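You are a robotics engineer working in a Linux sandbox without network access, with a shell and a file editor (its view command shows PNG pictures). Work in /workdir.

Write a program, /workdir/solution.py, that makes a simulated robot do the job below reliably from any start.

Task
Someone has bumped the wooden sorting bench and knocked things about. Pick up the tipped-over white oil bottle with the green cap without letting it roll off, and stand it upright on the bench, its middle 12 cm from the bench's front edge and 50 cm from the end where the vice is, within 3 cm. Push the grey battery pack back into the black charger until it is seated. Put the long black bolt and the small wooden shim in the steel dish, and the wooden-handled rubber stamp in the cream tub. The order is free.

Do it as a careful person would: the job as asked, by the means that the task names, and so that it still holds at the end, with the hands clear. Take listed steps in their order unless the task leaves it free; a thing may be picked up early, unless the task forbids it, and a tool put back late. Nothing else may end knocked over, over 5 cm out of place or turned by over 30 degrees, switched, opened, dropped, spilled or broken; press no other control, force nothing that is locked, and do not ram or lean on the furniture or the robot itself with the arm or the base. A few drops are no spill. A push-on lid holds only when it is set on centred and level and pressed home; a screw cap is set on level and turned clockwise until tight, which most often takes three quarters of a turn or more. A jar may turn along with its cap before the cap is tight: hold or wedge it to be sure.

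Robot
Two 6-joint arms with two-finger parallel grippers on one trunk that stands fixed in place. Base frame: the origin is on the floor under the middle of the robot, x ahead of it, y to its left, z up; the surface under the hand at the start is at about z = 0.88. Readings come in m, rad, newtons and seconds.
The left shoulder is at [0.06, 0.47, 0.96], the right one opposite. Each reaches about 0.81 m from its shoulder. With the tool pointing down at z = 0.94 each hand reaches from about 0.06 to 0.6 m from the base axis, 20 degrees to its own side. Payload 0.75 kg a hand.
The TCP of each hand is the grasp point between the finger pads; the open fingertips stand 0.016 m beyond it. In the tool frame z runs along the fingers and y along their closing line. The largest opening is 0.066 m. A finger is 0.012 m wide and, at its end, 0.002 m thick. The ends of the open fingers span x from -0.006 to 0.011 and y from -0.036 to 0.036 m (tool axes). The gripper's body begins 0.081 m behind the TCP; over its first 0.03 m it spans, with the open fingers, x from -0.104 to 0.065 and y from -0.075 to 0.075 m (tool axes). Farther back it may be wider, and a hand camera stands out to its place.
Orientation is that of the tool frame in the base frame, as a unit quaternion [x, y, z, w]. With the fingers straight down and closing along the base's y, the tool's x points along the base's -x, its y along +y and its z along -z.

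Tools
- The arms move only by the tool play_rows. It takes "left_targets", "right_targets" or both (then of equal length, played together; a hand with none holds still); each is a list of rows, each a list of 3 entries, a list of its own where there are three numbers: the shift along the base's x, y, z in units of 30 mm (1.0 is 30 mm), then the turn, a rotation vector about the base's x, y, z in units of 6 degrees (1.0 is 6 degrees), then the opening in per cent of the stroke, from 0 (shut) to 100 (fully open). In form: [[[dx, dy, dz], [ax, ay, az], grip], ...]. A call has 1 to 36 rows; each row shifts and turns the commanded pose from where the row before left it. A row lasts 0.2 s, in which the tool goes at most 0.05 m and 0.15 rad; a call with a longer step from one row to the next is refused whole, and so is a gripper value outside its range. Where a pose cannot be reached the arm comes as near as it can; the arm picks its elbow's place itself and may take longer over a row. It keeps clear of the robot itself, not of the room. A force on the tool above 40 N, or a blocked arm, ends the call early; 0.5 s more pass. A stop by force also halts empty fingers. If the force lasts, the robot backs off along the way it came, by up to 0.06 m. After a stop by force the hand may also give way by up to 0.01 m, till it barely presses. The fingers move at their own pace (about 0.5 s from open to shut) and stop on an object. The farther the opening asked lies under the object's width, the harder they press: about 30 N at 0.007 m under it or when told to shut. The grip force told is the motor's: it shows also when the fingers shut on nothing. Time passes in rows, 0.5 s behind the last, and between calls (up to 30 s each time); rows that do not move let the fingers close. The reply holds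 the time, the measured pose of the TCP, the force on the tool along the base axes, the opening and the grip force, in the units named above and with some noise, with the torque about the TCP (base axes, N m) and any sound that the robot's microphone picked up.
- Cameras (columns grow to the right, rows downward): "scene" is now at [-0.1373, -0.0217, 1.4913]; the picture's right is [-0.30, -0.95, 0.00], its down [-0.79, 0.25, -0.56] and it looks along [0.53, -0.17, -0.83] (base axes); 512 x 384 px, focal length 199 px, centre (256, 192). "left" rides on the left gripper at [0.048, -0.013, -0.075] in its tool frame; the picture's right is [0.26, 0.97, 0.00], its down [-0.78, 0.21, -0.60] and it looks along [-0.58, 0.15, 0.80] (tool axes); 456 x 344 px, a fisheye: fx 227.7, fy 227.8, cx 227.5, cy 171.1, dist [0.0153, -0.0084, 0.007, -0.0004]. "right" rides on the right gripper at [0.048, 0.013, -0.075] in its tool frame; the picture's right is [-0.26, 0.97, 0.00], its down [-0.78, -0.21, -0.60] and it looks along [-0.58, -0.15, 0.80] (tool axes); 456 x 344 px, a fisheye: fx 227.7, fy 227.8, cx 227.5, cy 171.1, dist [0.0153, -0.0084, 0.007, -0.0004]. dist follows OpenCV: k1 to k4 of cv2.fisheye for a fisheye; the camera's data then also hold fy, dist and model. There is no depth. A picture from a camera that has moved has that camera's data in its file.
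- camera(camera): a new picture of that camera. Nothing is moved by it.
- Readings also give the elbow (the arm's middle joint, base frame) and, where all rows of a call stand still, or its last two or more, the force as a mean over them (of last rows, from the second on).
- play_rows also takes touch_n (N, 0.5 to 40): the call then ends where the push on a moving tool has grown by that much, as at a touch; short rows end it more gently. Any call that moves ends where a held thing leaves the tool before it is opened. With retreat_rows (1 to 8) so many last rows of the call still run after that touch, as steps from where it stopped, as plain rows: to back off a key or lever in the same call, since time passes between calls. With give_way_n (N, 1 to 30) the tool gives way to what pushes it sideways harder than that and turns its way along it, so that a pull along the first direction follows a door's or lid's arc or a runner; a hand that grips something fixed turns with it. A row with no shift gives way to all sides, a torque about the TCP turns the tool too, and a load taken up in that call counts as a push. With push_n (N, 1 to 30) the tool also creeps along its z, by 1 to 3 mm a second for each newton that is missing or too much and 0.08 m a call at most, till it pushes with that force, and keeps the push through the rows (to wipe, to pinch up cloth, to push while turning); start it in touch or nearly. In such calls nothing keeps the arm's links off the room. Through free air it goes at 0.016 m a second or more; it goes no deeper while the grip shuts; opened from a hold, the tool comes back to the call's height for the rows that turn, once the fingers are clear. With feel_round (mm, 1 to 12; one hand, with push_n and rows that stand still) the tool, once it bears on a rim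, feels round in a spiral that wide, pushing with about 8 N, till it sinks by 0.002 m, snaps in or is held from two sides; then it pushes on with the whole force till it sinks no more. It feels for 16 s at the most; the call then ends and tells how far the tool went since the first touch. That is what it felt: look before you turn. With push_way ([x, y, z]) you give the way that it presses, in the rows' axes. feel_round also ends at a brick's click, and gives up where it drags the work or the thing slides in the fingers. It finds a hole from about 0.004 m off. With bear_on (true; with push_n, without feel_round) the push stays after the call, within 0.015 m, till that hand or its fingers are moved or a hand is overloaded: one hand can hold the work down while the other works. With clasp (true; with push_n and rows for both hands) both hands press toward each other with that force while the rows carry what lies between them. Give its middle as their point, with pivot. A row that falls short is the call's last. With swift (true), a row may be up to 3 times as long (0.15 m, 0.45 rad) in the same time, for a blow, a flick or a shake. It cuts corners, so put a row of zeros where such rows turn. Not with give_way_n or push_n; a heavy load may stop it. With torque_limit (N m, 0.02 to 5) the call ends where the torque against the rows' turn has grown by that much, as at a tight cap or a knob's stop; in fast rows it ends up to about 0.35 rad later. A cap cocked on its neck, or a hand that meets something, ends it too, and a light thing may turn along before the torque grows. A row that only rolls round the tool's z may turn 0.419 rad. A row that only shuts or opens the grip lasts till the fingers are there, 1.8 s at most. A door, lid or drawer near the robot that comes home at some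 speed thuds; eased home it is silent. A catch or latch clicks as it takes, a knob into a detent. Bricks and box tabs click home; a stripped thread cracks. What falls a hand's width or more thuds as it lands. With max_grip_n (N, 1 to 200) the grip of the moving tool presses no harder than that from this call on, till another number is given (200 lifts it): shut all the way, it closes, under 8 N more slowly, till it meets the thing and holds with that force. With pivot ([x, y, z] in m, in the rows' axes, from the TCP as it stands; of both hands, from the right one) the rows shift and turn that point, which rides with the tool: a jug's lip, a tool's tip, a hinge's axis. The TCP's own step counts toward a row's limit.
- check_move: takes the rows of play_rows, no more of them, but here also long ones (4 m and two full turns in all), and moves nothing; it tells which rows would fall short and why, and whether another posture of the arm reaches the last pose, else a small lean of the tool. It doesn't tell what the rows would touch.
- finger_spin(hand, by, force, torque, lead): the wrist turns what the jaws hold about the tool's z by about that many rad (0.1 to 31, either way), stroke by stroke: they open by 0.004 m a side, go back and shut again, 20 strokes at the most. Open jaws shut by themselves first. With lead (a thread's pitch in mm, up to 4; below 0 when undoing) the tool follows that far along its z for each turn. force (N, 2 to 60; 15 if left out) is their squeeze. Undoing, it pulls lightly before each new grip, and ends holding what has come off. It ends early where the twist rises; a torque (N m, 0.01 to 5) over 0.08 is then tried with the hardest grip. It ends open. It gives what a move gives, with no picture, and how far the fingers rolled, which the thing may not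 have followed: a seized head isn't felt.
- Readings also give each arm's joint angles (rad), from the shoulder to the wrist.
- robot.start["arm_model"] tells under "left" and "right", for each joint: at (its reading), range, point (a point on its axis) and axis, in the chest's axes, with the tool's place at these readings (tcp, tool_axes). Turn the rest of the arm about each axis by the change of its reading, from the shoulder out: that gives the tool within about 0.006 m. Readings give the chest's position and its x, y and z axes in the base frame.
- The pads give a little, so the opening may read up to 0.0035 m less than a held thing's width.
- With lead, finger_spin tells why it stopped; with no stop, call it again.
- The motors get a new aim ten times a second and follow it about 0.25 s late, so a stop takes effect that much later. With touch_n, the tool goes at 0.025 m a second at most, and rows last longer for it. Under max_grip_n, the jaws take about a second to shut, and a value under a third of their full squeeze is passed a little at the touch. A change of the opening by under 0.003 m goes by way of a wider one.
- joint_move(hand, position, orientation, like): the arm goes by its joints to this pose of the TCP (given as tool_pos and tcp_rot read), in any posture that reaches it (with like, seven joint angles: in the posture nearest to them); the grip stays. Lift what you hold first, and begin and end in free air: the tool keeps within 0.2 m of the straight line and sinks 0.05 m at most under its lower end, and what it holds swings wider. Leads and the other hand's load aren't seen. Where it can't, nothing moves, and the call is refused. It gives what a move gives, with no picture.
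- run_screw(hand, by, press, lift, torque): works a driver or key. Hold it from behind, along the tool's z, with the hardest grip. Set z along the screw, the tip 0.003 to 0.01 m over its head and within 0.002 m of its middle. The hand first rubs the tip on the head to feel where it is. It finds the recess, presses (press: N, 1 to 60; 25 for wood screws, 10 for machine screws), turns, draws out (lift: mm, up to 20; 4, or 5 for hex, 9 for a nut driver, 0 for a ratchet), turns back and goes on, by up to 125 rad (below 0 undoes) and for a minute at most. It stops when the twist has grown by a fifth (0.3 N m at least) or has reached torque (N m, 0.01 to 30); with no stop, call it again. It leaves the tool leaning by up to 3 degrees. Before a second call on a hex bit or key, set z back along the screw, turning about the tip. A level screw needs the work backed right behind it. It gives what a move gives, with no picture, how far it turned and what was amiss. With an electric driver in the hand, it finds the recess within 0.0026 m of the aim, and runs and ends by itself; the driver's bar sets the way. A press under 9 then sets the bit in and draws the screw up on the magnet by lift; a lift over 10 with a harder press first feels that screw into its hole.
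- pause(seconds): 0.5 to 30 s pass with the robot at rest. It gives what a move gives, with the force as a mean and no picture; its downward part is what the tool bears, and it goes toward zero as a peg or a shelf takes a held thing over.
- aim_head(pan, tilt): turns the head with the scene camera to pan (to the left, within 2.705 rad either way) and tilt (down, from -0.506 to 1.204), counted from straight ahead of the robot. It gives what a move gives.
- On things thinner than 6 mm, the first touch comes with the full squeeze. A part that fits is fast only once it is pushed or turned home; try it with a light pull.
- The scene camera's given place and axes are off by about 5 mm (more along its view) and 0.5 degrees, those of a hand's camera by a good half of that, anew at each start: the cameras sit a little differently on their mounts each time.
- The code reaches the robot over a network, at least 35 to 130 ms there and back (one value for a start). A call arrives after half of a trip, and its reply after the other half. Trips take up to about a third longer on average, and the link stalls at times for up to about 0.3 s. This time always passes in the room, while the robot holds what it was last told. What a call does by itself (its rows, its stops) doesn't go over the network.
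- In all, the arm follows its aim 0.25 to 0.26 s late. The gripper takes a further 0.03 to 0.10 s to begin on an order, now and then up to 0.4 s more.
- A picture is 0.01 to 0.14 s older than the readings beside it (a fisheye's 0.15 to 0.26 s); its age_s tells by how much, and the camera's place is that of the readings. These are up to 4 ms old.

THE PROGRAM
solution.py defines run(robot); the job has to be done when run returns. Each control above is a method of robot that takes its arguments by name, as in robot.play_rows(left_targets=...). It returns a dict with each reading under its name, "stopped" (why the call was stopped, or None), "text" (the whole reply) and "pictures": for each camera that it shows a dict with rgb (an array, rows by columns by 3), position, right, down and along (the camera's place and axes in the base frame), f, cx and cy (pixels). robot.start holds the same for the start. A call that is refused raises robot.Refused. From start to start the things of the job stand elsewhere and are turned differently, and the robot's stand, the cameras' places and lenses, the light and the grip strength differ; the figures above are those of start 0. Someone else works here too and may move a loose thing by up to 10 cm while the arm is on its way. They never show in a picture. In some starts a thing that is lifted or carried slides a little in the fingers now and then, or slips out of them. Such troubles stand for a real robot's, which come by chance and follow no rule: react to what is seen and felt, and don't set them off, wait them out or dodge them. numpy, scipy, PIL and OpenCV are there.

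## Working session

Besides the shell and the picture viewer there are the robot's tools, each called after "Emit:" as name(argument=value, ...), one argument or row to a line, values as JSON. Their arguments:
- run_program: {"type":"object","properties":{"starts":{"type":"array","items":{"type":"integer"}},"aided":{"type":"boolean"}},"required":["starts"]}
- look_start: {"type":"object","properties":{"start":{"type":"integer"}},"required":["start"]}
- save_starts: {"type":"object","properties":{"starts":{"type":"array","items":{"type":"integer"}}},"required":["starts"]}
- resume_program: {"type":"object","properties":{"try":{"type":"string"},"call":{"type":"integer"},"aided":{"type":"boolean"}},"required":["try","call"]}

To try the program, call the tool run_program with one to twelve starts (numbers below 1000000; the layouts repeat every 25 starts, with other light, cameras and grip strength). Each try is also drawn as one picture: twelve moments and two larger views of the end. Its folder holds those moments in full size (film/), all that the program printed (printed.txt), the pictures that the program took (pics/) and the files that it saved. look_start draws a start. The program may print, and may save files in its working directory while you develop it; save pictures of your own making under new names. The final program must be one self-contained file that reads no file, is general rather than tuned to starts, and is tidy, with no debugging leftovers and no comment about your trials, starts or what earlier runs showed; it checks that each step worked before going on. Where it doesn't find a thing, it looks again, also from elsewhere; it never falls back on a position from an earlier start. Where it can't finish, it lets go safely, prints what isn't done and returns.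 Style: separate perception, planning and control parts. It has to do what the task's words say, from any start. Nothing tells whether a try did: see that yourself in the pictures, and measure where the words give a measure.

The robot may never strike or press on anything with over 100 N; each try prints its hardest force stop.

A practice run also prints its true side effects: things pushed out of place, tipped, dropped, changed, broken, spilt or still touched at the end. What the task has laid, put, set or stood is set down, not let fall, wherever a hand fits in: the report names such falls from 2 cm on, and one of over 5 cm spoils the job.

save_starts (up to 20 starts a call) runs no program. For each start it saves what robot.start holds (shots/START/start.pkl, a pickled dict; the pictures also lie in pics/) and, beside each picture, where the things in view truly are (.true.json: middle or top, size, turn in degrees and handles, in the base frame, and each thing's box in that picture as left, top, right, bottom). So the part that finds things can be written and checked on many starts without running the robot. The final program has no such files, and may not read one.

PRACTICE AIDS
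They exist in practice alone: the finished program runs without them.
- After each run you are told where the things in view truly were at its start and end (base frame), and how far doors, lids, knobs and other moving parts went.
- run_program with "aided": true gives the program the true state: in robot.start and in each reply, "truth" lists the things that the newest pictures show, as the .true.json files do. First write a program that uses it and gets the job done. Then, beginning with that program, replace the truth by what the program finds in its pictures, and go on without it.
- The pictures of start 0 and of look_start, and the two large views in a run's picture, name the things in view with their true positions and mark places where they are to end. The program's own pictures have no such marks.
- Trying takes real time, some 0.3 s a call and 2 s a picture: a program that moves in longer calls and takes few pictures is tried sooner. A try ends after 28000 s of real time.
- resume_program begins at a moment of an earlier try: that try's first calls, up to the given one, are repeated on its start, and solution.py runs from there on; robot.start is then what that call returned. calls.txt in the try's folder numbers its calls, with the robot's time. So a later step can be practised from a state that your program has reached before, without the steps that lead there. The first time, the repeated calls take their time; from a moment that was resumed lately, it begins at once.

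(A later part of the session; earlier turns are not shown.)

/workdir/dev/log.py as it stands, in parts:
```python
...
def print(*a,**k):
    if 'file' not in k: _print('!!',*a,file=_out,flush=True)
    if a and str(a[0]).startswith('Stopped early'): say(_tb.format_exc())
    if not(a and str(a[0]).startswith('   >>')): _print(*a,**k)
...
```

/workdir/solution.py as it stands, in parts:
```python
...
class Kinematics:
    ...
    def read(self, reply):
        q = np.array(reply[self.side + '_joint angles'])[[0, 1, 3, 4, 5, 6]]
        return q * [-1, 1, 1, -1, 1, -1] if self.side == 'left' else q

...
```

Emit:
run_program(
  starts=[4012,4013,4014,4015,4016,4017,4018,4019],
)

```text
start 4012: the program ran to its end; ended at 491 s after 212 calls; force stops 0; side effects: none; picture: runs/037_start4012/film.png
truly, at the start (base frame, m): battery charger middle [0.646, -0.237, 0.904], turned 59.0 degrees; roller bolt middle [0.432, -0.005, 0.884], turned -90.0 degrees; steel parts dish middle [0.624, -0.054, 0.901], turned -67.0 degrees; wooden shim middle [0.343, -0.147, 0.89], turned -46.0 degrees; silicone oil bottle middle [0.394, -0.387, 0.902], turned 2.0 degrees; side bench top top [0.588, -0.47, 0.88], turned -90.0 degrees; rubber stamp middle [0.4, -0.269, 0.919], turned -90.0 degrees; empty plastic tub middle [0.493, 0.127, 0.91], turned -102.0 degrees; vice jaw middle [0.283, 0.27, 0.95], slid to -0.0 (shut 0.0, open 0.08); spare battery pack middle [0.34, -0.02, 0.907], turned -90.0 degrees; vice screw bar middle [0.208, 0.27, 0.926], turned to -0.0 degrees (shut 0.0, open 200.0); lid middle [0.394, -0.444, 0.902], turned 2.0 degrees
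truly, at the end (base frame, m): battery charger middle [0.646, -0.239, 0.904], turned 57.0 degrees; roller bolt middle [0.617, -0.055, 0.898], turned -44.0 degrees; steel parts dish middle [0.624, -0.054, 0.901], turned -67.0 degrees; wooden shim middle [0.626, -0.061, 0.905], turned 17.0 degrees; silicone oil bottle middle [0.399, -0.1, 0.941], turned 31.0 degrees; side bench top top [0.588, -0.47, 0.88], turned -90.0 degrees; rubber stamp middle [0.496, 0.122, 0.923], turned 180.0 degrees; empty plastic tub middle [0.493, 0.127, 0.91], turned -102.0 degrees; ink pad middle [0.36, -0.63, 0.888], turned -90.0 degrees; motor test switch middle [0.48, -0.75, 0.951], turned to 0.0 degrees (shut 0.0, open 60.0); parts scale tare button middle [0.514, -0.505, 0.899], slid to -0.0 (shut 0.0, open 0.002); vice jaw middle [0.283, 0.27, 0.95], slid to -0.0 (shut 0.0, open 0.08)
truly, parts that move: vice jaw slides from 0 (shut) to 80 (open) mm: -0 at the start, -0 to -0 on the way, -0 at the end; vice screw bar turns from 0 (shut) to 200 (open) degrees: -0 at the start, -0 to -0 on the way, -0 at the end; motor test switch turns from 0 (shut) to 60 (open) degrees: 0 at the start, 0 to 0 on the way, 0 at the end; second left small parts cabinet drawer slides from 0 (shut) to 125 (open) mm: 0 at the start, 0 to 0 on the way, 0 at the end; top left small parts cabinet drawer slides from 0 (shut) to 125 (open) mm: 0 at the start, 0 to 0 on the way, 0 at the end; second second small parts cabinet drawer slides from 0 (shut) to 125 (open) mm: 0 at the start, 0 to 0 on the way, 0 at the end; top second small parts cabinet drawer slides from 0 (shut) to 125 (open) mm: 0 at the start, 0 to 0 on the way, 0 at the end; left side bench drawer slides from 0 (shut) to 385 (open) mm: 0 at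 the start, 0 to 0 on the way, 0 at the end

start 4013: the program ran to its end; ended at 470 s after 208 calls; force stops 0; side effects: none; picture: runs/037_start4013/film.png
truly, at the start (base frame, m): battery charger middle [0.575, -0.217, 0.911], turned -129.0 degrees; roller bolt middle [0.432, -0.005, 0.884], turned -90.0 degrees; steel parts dish middle [0.592, -0.037, 0.901], turned -165.0 degrees; wooden shim middle [0.332, -0.167, 0.89], turned -28.0 degrees; silicone oil bottle middle [0.394, -0.387, 0.902], turned 2.0 degrees; side bench top top [0.588, -0.47, 0.88], turned -90.0 degrees; rubber stamp middle [0.4, -0.27, 0.919], turned -90.0 degrees; empty plastic tub middle [0.459, 0.157, 0.91], turned 38.0 degrees; vice jaw middle [0.283, 0.27, 0.95], slid to -0.0 (shut 0.0, open 0.08); vice screw bar middle [0.208, 0.27, 0.926], turned to -0.0 degrees (shut 0.0, open 200.0); spare battery pack middle [0.34, -0.02, 0.907], turned -90.0 degrees
truly, at the end (base frame, m): battery charger middle [0.573, -0.22, 0.909], turned -129.0 degrees; roller bolt middle [0.589, -0.042, 0.898], turned -52.0 degrees; steel parts dish middle [0.592, -0.037, 0.901], turned -165.0 degrees; wooden shim middle [0.591, -0.037, 0.913], turned 16.0 degrees; silicone oil bottle middle [0.399, -0.099, 0.941], turned 31.0 degrees; side bench top top [0.588, -0.47, 0.88], turned -90.0 degrees; rubber stamp middle [0.461, 0.156, 0.923], turned -30.0 degrees; empty plastic tub middle [0.459, 0.157, 0.91], turned 38.0 degrees; ink pad middle [0.36, -0.63, 0.888], turned -90.0 degrees; motor test switch middle [0.48, -0.75, 0.951], turned to 0.0 degrees (shut 0.0, open 60.0); parts scale tare button middle [0.514, -0.505, 0.899], slid to -0.0 (shut 0.0, open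 0.002)
truly, parts that move: vice jaw slides from 0 (shut) to 80 (open) mm: -0 at the start, -0 to -0 on the way, -0 at the end; vice screw bar turns from 0 (shut) to 200 (open) degrees: -0 at the start, -0 to -0 on the way, -0 at the end; motor test switch turns from 0 (shut) to 60 (open) degrees: 0 at the start, 0 to 0 on the way, 0 at the end; second left small parts cabinet drawer slides from 0 (shut) to 125 (open) mm: 0 at the start, 0 to 0 on the way, 0 at the end; top left small parts cabinet drawer slides from 0 (shut) to 125 (open) mm: 0 at the start, 0 to 0 on the way, 0 at the end; second second small parts cabinet drawer slides from 0 (shut) to 125 (open) mm: 0 at the start, 0 to 0 on the way, 0 at the end; top second small parts cabinet drawer slides from 0 (shut) to 125 (open) mm: 0 at the start, 0 to 0 on the way, 0 at the end; top right small parts cabinet drawer slides from 0 (shut) to 125 (open) mm: 0 at the start, 0 to 0 on the way, 0 at the end

start 4014: the program ran to its end; ended at 580 s after 248 calls; force stops 0; side effects: none; picture: runs/037_start4014/film.png
truly, at the start (base frame, m): battery charger middle [0.6, -0.238, 0.904], turned 1.0 degrees; roller bolt middle [0.382, -0.055, 0.884], turned -90.0 degrees; steel parts dish middle [0.524, -0.07, 0.901], turned -90.0 degrees; wooden shim middle [0.291, -0.289, 0.89], turned 66.0 degrees; silicone oil bottle middle [0.344, -0.437, 0.902], turned 2.0 degrees; side bench top top [0.538, -0.52, 0.88], turned -90.0 degrees; rubber stamp middle [0.35, -0.319, 0.919], turned -90.0 degrees; empty plastic tub middle [0.407, 0.093, 0.91], turned 102.0 degrees; spare battery pack middle [0.29, -0.07, 0.907], turned -90.0 degrees; vice jaw middle [0.233, 0.22, 0.95],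 slid to -0.0 (shut 0.0, open 0.08); lid middle [0.344, -0.494, 0.902], turned 2.0 degrees; vice screw bar middle [0.158, 0.22, 0.926], turned to -0.0 degrees (shut 0.0, open 200.0); parts scale middle [0.55, -0.5, 0.889], turned -90.0 degrees; battery charger cord middle [0.667, -0.19, 0.89]
truly, at the end (base frame, m): battery charger middle [0.6, -0.238, 0.904], turned 1.0 degrees; roller bolt middle [0.508, -0.081, 0.899], turned -40.0 degrees; steel parts dish middle [0.524, -0.07, 0.901], turned -90.0 degrees; wooden shim middle [0.53, -0.072, 0.901], turned -111.0 degrees; silicone oil bottle middle [0.349, -0.154, 0.941], turned 180.0 degrees; side bench top top [0.538, -0.52, 0.88], turned -90.0 degrees; rubber stamp middle [0.439, 0.186, 0.923], turned 46.0 degrees; empty plastic tub middle [0.439, 0.185, 0.91], turned 101.0 degrees; ink pad middle [0.31, -0.68, 0.888], turned -90.0 degrees; motor test switch middle [0.43, -0.8, 0.951], turned to 0.0 degrees (shut 0.0, open 60.0); parts scale tare button middle [0.464, -0.555, 0.899], slid to -0.0 (shut 0.0, open 0.002)
truly, parts that move: vice jaw slides from 0 (shut) to 80 (open) mm: -0 at the start, -0 to -0 on the way, -0 at the end; vice screw bar turns from 0 (shut) to 200 (open) degrees: -0 at the start, -0 to -0 on the way, -0 at the end; motor test switch turns from 0 (shut) to 60 (open) degrees: 0 at the start, 0 to 0 on the way, 0 at the end; top second small parts cabinet drawer slides from 0 (shut) to 125 (open) mm: 0 at the start, 0 to 0 on the way, 0 at the end; second second small parts cabinet drawer slides from 0 (shut) to 125 (open) mm: 0 at the start, 0 to 0 on the way, 0 at the end; top right small parts cabinet drawer slides from 0 (shut) to 125 (open) mm: 0 at the start, 0 to 0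 on the way, 0 at the end; top third small parts cabinet drawer slides from 0 (shut) to 125 (open) mm: 0 at the start, 0 to 0 on the way, 0 at the end; second right small parts cabinet drawer slides from 0 (shut) to 125 (open) mm: 0 at the start, 0 to 0 on the way, 0 at the end
Starting the step afresh: the tub is not where it was.

start 4015: the program ran to its end; ended at 753 s after 343 calls; force stops 0; side effects: none; picture: runs/037_start4015/film.png
truly, at the start (base frame, m): battery charger middle [0.702, -0.166, 0.912], turned 172.0 degrees; roller bolt middle [0.482, 0.045, 0.884], turned -90.0 degrees; steel parts dish middle [0.608, -0.005, 0.901], turned 89.0 degrees; wooden shim middle [0.397, -0.092, 0.89], turned -156.0 degrees; silicone oil bottle middle [0.444, -0.337, 0.902], turned 2.0 degrees; side bench top top [0.638, -0.42, 0.88], turned -90.0 degrees; rubber stamp middle [0.45, -0.219, 0.919], turned -90.0 degrees; empty plastic tub middle [0.491, 0.172, 0.91], turned -131.0 degrees; spare battery pack middle [0.39, 0.03, 0.907], turned -90.0 degrees; vice jaw middle [0.333, 0.32, 0.95], slid to -0.0 (shut 0.0, open 0.08); vice screw bar middle [0.258, 0.32, 0.926], turned to -0.0 degrees (shut 0.0, open 200.0)
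truly, at the end (base frame, m): battery charger middle [0.699, -0.165, 0.91], turned 171.0 degrees; roller bolt middle [0.596, -0.008, 0.898], turned 41.0 degrees; steel parts dish middle [0.608, -0.005, 0.901], turned 89.0 degrees; wooden shim middle [0.606, -0.005, 0.911], turned -136.0 degrees; silicone oil bottle middle [0.45, -0.051, 0.941], turned 14.0 degrees; side bench top top [0.638, -0.42, 0.88], turned -90.0 degrees; rubber stamp middle [0.492, 0.172, 0.923], turned 28.0 degrees; empty plastic tub middle [0.491, 0.172, 0.91], turned -131.0 degrees; ink pad middle [0.41, -0.58, 0.888], turned -90.0 degrees; motor test switch middle [0.53, -0.7, 0.951], turned to 0.0 degrees (shut 0.0, open 60.0); vice screw bar middle [0.258, 0.32, 0.926], turned to -0.0 degrees (shut 0.0, open 200.0); vice jaw middle [0.333, 0.32, 0.95], slid to -0.0 (shut 0.0, open 0.08)
truly, parts that move: vice jaw slides from 0 (shut) to 80 (open) mm: -0 at the start, -0 to -0 on the way, -0 at the end; vice screw bar turns from 0 (shut) to 200 (open) degrees: -0 at the start, -0 to -0 on the way, -0 at the end; motor test switch turns from 0 (shut) to 60 (open) degrees: 0 at the start, 0 to 0 on the way, 0 at the end; top left small parts cabinet drawer slides from 0 (shut) to 125 (open) mm: 0 at the start, 0 to 0 on the way, 0 at the end; second left small parts cabinet drawer slides from 0 (shut) to 125 (open) mm: 0 at the start, 0 to 0 on the way, 0 at the end; top second small parts cabinet drawer slides from 0 (shut) to 125 (open) mm: 0 at the start, 0 to 0 on the way, 0 at the end; second second small parts cabinet drawer slides from 0 (shut) to 125 (open) mm: 0 at the start, 0 to 0 on the way, 0 at the end; top third small parts cabinet drawer slides from 0 (shut) to 125 (open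) mm: 0 at the start, 0 to 0 on the way, 0 at the end
Starting the step afresh: the socket is not felt where it is seen.

start 4016: the program ran to its end; ended at 462 s after 203 calls; force stops 0; side effects: none; picture: runs/037_start4016/film.png
truly, at the start (base frame, m): battery charger middle [0.595, -0.327, 0.904], turned -121.0 degrees; roller bolt middle [0.382, -0.055, 0.884], turned -90.0 degrees; steel parts dish middle [0.604, -0.052, 0.901], turned -54.0 degrees; wooden shim middle [0.329, -0.178, 0.89], turned -153.0 degrees; silicone oil bottle middle [0.344, -0.437, 0.902], turned 2.0 degrees; side bench top top [0.538, -0.52, 0.88], turned -90.0 degrees; rubber stamp middle [0.35, -0.32, 0.919], turned -90.0 degrees; empty plastic tub middle [0.319, 0.047, 0.91], turned 154.0 degrees; lid middle [0.344, -0.494, 0.902], turned 2.0 degrees; vice jaw middle [0.233, 0.22, 0.95], slid to -0.0 (shut 0.0, open 0.08); parts scale middle [0.55, -0.5, 0.889], turned -90.0 degrees; vice screw bar middle [0.158, 0.22, 0.926], turned to -0.0 degrees (shut 0.0, open 200.0); spare battery pack middle [0.29, -0.07, 0.907], turned -90.0 degrees; ink pad middle [0.31, -0.68, 0.888], turned -90.0 degrees; battery charger cord middle [0.678, -0.298, 0.889]
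truly, at the end (base frame, m): battery charger middle [0.595, -0.327, 0.904], turned -121.0 degrees; roller bolt middle [0.583, -0.046, 0.899], turned -42.0 degrees; steel parts dish middle [0.604, -0.052, 0.901], turned -54.0 degrees; wooden shim middle [0.608, -0.056, 0.9], turned -121.0 degrees; silicone oil bottle middle [0.35, -0.153, 0.941], turned -15.0 degrees; side bench top top [0.538, -0.52, 0.88], turned -90.0 degrees; rubber stamp middle [0.321, 0.049, 0.923], turned -166.0 degrees; empty plastic tub middle [0.319, 0.047, 0.91], turned 154.0 degrees; ink pad middle [0.31, -0.68, 0.888], turned -90.0 degrees; motor test switch middle [0.43, -0.8, 0.951], turned to 0.0 degrees (shut 0.0, open 60.0); parts scale tare button middle [0.464, -0.555, 0.899], slid to -0.0 (shut 0.0, open 0.002)
truly, parts that move: vice jaw slides from 0 (shut) to 80 (open) mm: -0 at the start, -0 to -0 on the way, -0 at the end; vice screw bar turns from 0 (shut) to 200 (open) degrees: -0 at the start, -0 to -0 on the way, -0 at the end; motor test switch turns from 0 (shut) to 60 (open) degrees: 0 at the start, 0 to 0 on the way, 0 at the end; second second small parts cabinet drawer slides from 0 (shut) to 125 (open) mm: 0 at the start, 0 to 0 on the way, 0 at the end; second left small parts cabinet drawer slides from 0 (shut) to 125 (open) mm: 0 at the start, 0 to 0 on the way, 0 at the end; top second small parts cabinet drawer slides from 0 (shut) to 125 (open) mm: 0 at the start, 0 to 0 on the way, 0 at the end; top left small parts cabinet drawer slides from 0 (shut) to 125 (open) mm: 0 at the start, 0 to 0 on the way, 0 at the end; third second small parts cabinet drawer slides from 0 (shut) to 125 (open) mm: 0 at the start, 0 to 0 on the way, 0 at the end

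start 4017: the program ran to its end; ended at 486 s after 209 calls; force stops 0; side effects: none; picture: runs/037_start4017/film.png
truly, at the start (base frame, m): battery charger middle [0.583, -0.266, 0.904], turned -128.0 degrees; roller bolt middle [0.432, -0.005, 0.884], turned -90.0 degrees; steel parts dish middle [0.629, -0.066, 0.901], turned 72.0 degrees; wooden shim middle [0.314, -0.256, 0.89], turned -116.0 degrees; silicone oil bottle middle [0.394, -0.387, 0.902], turned 2.0 degrees; side bench top top [0.588, -0.47, 0.88], turned -90.0 degrees; rubber stamp middle [0.4, -0.269, 0.919], turned -90.0 degrees; empty plastic tub middle [0.396, 0.125, 0.91], turned -21.0 degrees; vice jaw middle [0.283, 0.27, 0.95], slid to -0.0 (shut 0.0, open 0.08); lid middle [0.394, -0.444, 0.902], turned 2.0 degrees; vice screw bar middle [0.208, 0.27, 0.926], turned to -0.0 degrees (shut 0.0, open 200.0); spare battery pack middle [0.34, -0.02, 0.907], turned -90.0 degrees; parts scale middle [0.6, -0.45, 0.889], turned -90.0 degrees; ink pad middle [0.36, -0.63, 0.888], turned -90.0 degrees
truly, at the end (base frame, m): battery charger middle [0.583, -0.266, 0.904], turned -128.0 degrees; roller bolt middle [0.625, -0.063, 0.898], turned -41.0 degrees; steel parts dish middle [0.629, -0.066, 0.901], turned 72.0 degrees; wooden shim middle [0.629, -0.076, 0.909], turned 15.0 degrees; silicone oil bottle middle [0.401, -0.101, 0.941], turned 1.0 degrees; side bench top top [0.588, -0.47, 0.88], turned -90.0 degrees; rubber stamp middle [0.396, 0.126, 0.923], turned -162.0 degrees; empty plastic tub middle [0.396, 0.125, 0.91], turned -21.0 degrees; ink pad middle [0.36, -0.63, 0.888], turned -90.0 degrees; motor test switch middle [0.48, -0.75, 0.951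], turned to 0.0 degrees (shut 0.0, open 60.0); parts scale tare button middle [0.514, -0.505, 0.899], slid to -0.0 (shut 0.0, open 0.002)
truly, parts that move: vice jaw slides from 0 (shut) to 80 (open) mm: -0 at the start, -0 to -0 on the way, -0 at the end; vice screw bar turns from 0 (shut) to 200 (open) degrees: -0 at the start, -0 to -0 on the way, -0 at the end; motor test switch turns from 0 (shut) to 60 (open) degrees: 0 at the start, 0 to 0 on the way, 0 at the end; second left small parts cabinet drawer slides from 0 (shut) to 125 (open) mm: 0 at the start, 0 to 0 on the way, 0 at the end; top left small parts cabinet drawer slides from 0 (shut) to 125 (open) mm: 0 at the start, 0 to 0 on the way, 0 at the end; second second small parts cabinet drawer slides from 0 (shut) to 125 (open) mm: 0 at the start, 0 to 0 on the way, 0 at the end; top right small parts cabinet drawer slides from 0 (shut) to 125 (open) mm: 0 at the start, 0 to 0 on the way, 0 at the end; second right small parts cabinet drawer slides from 0 (shut) to 125 (open) mm: 0 at the start, 0 to 0 on the way, 0 at the end

start 4018: the program ran to its end; ended at 541 s after 229 calls; force stops 0; side effects: none; picture: runs/037_start4018/film.png
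truly, at the start (base frame, m): battery charger middle [0.659, -0.276, 0.904], turned -62.0 degrees; roller bolt middle [0.432, -0.005, 0.884], turned -90.0 degrees; steel parts dish middle [0.635, -0.046, 0.901], turned 118.0 degrees; wooden shim middle [0.406, -0.102, 0.89], turned 108.0 degrees; silicone oil bottle middle [0.394, -0.387, 0.902], turned 2.0 degrees; side bench top top [0.588, -0.47, 0.88], turned -90.0 degrees; rubber stamp middle [0.4, -0.269, 0.919], turned -90.0 degrees; empty plastic tub middle [0.464, 0.122, 0.91], turned 96.0 degrees; vice jaw middle [0.283, 0.27, 0.95], slid to -0.0 (shut 0.0, open 0.08); lid middle [0.394, -0.444, 0.902], turned 2.0 degrees; vice screw bar middle [0.208, 0.27, 0.926], turned to -0.0 degrees (shut 0.0, open 200.0); spare battery pack middle [0.34, -0.02, 0.907], turned -90.0 degrees; parts scale middle [0.6, -0.45, 0.889], turned -90.0 degrees; ink pad middle [0.36, -0.63, 0.888], turned -90.0 degrees
truly, at the end (base frame, m): battery charger middle [0.659, -0.276, 0.904], turned -63.0 degrees; roller bolt middle [0.533, -0.033, 0.898], turned -20.0 degrees; steel parts dish middle [0.545, -0.032, 0.901], turned 121.0 degrees; wooden shim middle [0.545, -0.038, 0.909], turned 13.0 degrees; silicone oil bottle middle [0.401, -0.101, 0.941], turned 0.0 degrees; side bench top top [0.588, -0.47, 0.88], turned -90.0 degrees; rubber stamp middle [0.465, 0.128, 0.923], turned -177.0 degrees; empty plastic tub middle [0.464, 0.122, 0.91], turned 96.0 degrees; ink pad middle [0.36, -0.63, 0.888], turned -90.0 degrees; motor test switch middle [0.48, -0.75, 0.951], turned to 0.0 degrees (shut 0.0, open 60.0); parts scale tare button middle [0.514, -0.505, 0.899], slid to -0.0 (shut 0.0, open 0.002); vice jaw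 middle [0.283, 0.27, 0.95], slid to -0.0 (shut 0.0, open 0.08)
truly, parts that move: vice jaw slides from 0 (shut) to 80 (open) mm: -0 at the start, -0 to -0 on the way, -0 at the end; vice screw bar turns from 0 (shut) to 200 (open) degrees: -0 at the start, -0 to -0 on the way, -0 at the end; motor test switch turns from 0 (shut) to 60 (open) degrees: 0 at the start, 0 to 0 on the way, 0 at the end; second left small parts cabinet drawer slides from 0 (shut) to 125 (open) mm: 0 at the start, 0 to 0 on the way, 0 at the end; top left small parts cabinet drawer slides from 0 (shut) to 125 (open) mm: 0 at the start, 0 to 0 on the way, 0 at the end; second second small parts cabinet drawer slides from 0 (shut) to 125 (open) mm: 0 at the start, 0 to 0 on the way, 0 at the end; left side bench drawer slides from 0 (shut) to 385 (open) mm: 0 at the start, 0 to 0 on the way, 0 at the end; top right small parts cabinet drawer slides from 0 (shut) to 125 (open) mm: 0 at the start, 0 to 0 on the way, 0 at the end
Starting the step afresh: the dish is not where it was.

start 4019: the program ran to its end; ended at 571 s after 245 calls; force stops 0; side effects: none; picture: runs/037_start4019/film.png
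truly, at the start (base frame, m): battery charger middle [0.564, -0.104, 0.904], turned -47.0 degrees; roller bolt middle [0.482, 0.145, 0.884], turned -90.0 degrees; steel parts dish middle [0.67, 0.114, 0.901], turned -92.0 degrees; wooden shim middle [0.458, 0.038, 0.89], turned 52.0 degrees; silicone oil bottle middle [0.444, -0.237, 0.902], turned 2.0 degrees; side bench top top [0.638, -0.32, 0.88], turned -90.0 degrees; rubber stamp middle [0.45, -0.119, 0.919], turned -90.0 degrees; empty plastic tub middle [0.477, 0.24, 0.91], turned 10.0 degrees; spare battery pack middle [0.39, 0.13, 0.907], turned -90.0 degrees; vice jaw middle [0.333, 0.42, 0.95], slid to -0.0 (shut 0.0, open 0.08); lid middle [0.444, -0.294, 0.902], turned 2.0 degrees; vice screw bar middle [0.258, 0.42, 0.926], turned to -0.0 degrees (shut 0.0, open 200.0)
truly, at the end (base frame, m): battery charger middle [0.564, -0.105, 0.904], turned -47.0 degrees; steel parts dish middle [0.67, 0.114, 0.901], turned -92.0 degrees; wooden shim middle [0.665, 0.108, 0.904], turned 141.0 degrees; silicone oil bottle middle [0.448, 0.046, 0.941], turned 31.0 degrees; side bench top top [0.638, -0.32, 0.88], turned -90.0 degrees; rubber stamp middle [0.479, 0.24, 0.923], turned -30.0 degrees; empty plastic tub middle [0.477, 0.24, 0.91], turned 10.0 degrees; vice screw bar middle [0.258, 0.42, 0.926], turned to -0.0 degrees (shut 0.0, open 200.0); vice jaw middle [0.333, 0.42, 0.95], slid to -0.0 (shut 0.0, open 0.08); ink pad middle [0.41, -0.48, 0.888], turned -90.0 degrees; motor test switch middle [0.53, -0.6, 0.951], turned to 0.0 degrees (shut 0.0, open 60.0)
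truly, parts that move: vice jaw slides from 0 (shut) to 80 (open) mm: -0 at the start, -0 to -0 on the way, -0 at the end; vice screw bar turns from 0 (shut) to 200 (open) degrees: -0 at the start, -0 to -0 on the way, -0 at the end; motor test switch turns from 0 (shut) to 60 (open) degrees: 0 at the start, 0 to 0 on the way, 0 at the end; second left small parts cabinet drawer slides from 0 (shut) to 125 (open) mm: 0 at the start, 0 to 0 on the way, 0 at the end; top left small parts cabinet drawer slides from 0 (shut) to 125 (open) mm: 0 at the start, 0 to 0 on the way, 0 at the end; second second small parts cabinet drawer slides from 0 (shut) to 125 (open) mm: 0 at the start, 0 to 0 on the way, 0 at the end; third left small parts cabinet drawer slides from 0 (shut) to 125 (open) mm: 0 at the start, 0 to 0 on the way, 0 at the end; top second small parts cabinet drawer slides from 0 (shut) to 125 (open) mm: 0 at the start, 0 to 0 on the way, 0 at the end
Starting the step afresh: the shim is not where it was.
```

```bash
cd /workdir; pkill -f tmp/mem.sh; awk 'NR%12==1' tmp/mem.txt | head -12; awk '{for(i=5;i<=NF;i++) if($i>m) m=$i; if(a==""||$3<a) a=$3} END{print "peak rss",m,"least avail",a}' tmp/mem.txt; md5sum solution.py; python3 dev/endcheck.py 037 4018:dish:0.545,-0.032
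```

```text
21:49:14 avail 3609 rss 
21:50:27 avail 2788 rss 153 152 152 152 149 149 147 128 
21:51:40 avail 1967 rss 289 284 283 279 248 245 220 217 
21:52:54 avail 1600 rss 314 307 306 304 301 301 298 278 
21:54:08 avail 1566 rss 314 307 306 304 301 301 299 298 
21:55:22 avail 1629 rss 307 306 304 301 301 299 285 263 
21:56:34 avail 1674 rss 307 304 301 301 288 286 285 277 
21:57:47 avail 1641 rss 307 304 301 301 294 291 285 277 
21:59:00 avail 1628 rss 307 304 302 301 295 291 285 277 
22:00:13 avail 1606 rss 307 305 304 302 301 295 291 285 
22:01:25 avail 2599 rss 307 305 295 291 
22:02:37 avail 3344 rss 305 
peak rss 314 least avail 1562
e13ccae3d462b53497d9db49919b1286  solution.py
```

View /workdir/tmp/s.png

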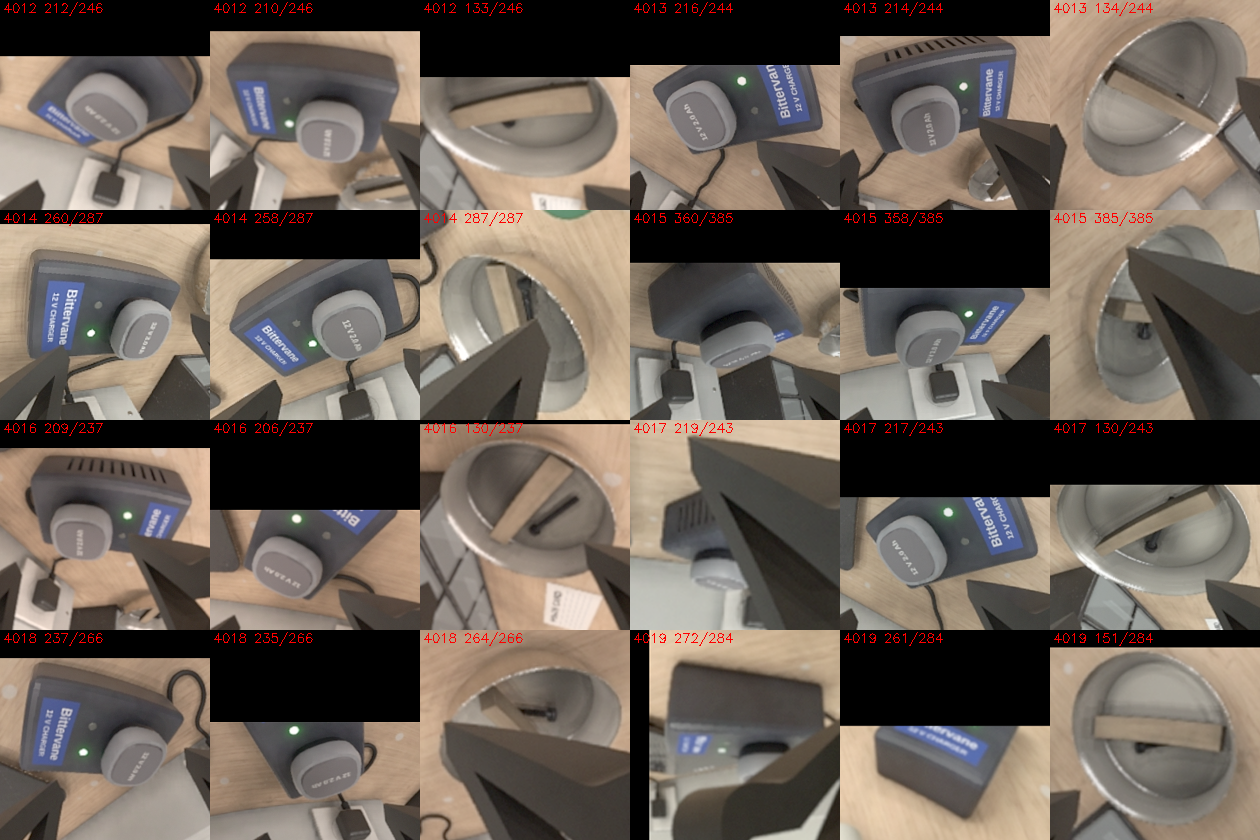

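```bash
cd /workdir; python3 - <<'E'
import ast,re,collections
src=open('solution.py').read(); tree=ast.parse(src)
words=collections.Counter(re.findall(r'[A-Za-z_]\w*',src))
defs=[]
for n in ast.walk(tree):
    if isinstance(n,(ast.FunctionDef,ast.ClassDef)): defs.append(n.name)
for scope in [tree]+[n for n in tree.body if isinstance(n,ast.ClassDef)]:
    for n in scope.body:
        if isinstance(n,ast.Assign):
            defs+=[x.id for t in n.targets for x in ast.walk(t) if isinstance(x,ast.Name)]
        if isinstance(n,(ast.Import,ast.ImportFrom)): defs+=[a.asname or a.name for a in n.names]
print('used once:',[d for d in defs if words[d]<2 and not d.startswith('__')])
for f in ast.walk(tree):
    if isinstance(f,ast.FunctionDef):
        st={x.id for x in ast.walk(f) if isinstance(x,ast.Name) and isinstance(x.ctx,ast.Store)}|{a.arg for a in f.args.args}
        ld={x.id for x in ast.walk(f) if isinstance(x,ast.Name) and isinstance(x.ctx,ast.Load)}
        u=st-ld-{'_','self','cls'}
        if u: print('unused in',f.name,u)
print('longest line',max(map(len,src.split('\n'))))
E
grep -n -i "print(\|sleep\|open(\|imwrite\|truth\|trial\|debug\|todo\|earlier run\|start [0-9]" solution.py; sed -n 1,20p solution.py; grep -n -A1 "^# =====" solution.py | grep -v "====\|^--\|-$"
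```

```text
used once: ['run']
unused in approach {'q'}
longest line 120
2328:                print(f'A look is left out: {setback}.')
2660:                    print(f'While freeing the {arm.side} hand: {setback}.')
2693:                print(f'Starting the step afresh: {setback}.')
2702:                print(f'The {arm.side} hand stays where it is: {setback}.')
2710:        print(f'Stopped early: {trouble!r}.')
2714:            print(f'Not done: {task.text}.')
"""Tidy the sorting bench: stand the oil bottle up, seat the battery, put three loose things away.

The file has five parts: geometry, models, perception, planning and control, and then the job.
Lengths are in metres and angles in radians unless a name says otherwise; poses are 4 x 4 matrices.
"""
import itertools
from collections import Counter
from copy import copy
from dataclasses import dataclass, replace

import cv2
import numpy as np
from scipy import fft
from scipy.spatial import ConvexHull
from scipy.spatial.transform import Rotation

cv2.setNumThreads(1)


# ======================================================================================
21-# Geometry
240-# Models: the shapes of the things, of the bench's fittings and of the gripper
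600-# Perception: pictures, calibration and the bench
972-# Perception: finding the things
1452-# Planning
1952-# Control
2124-# The job
```

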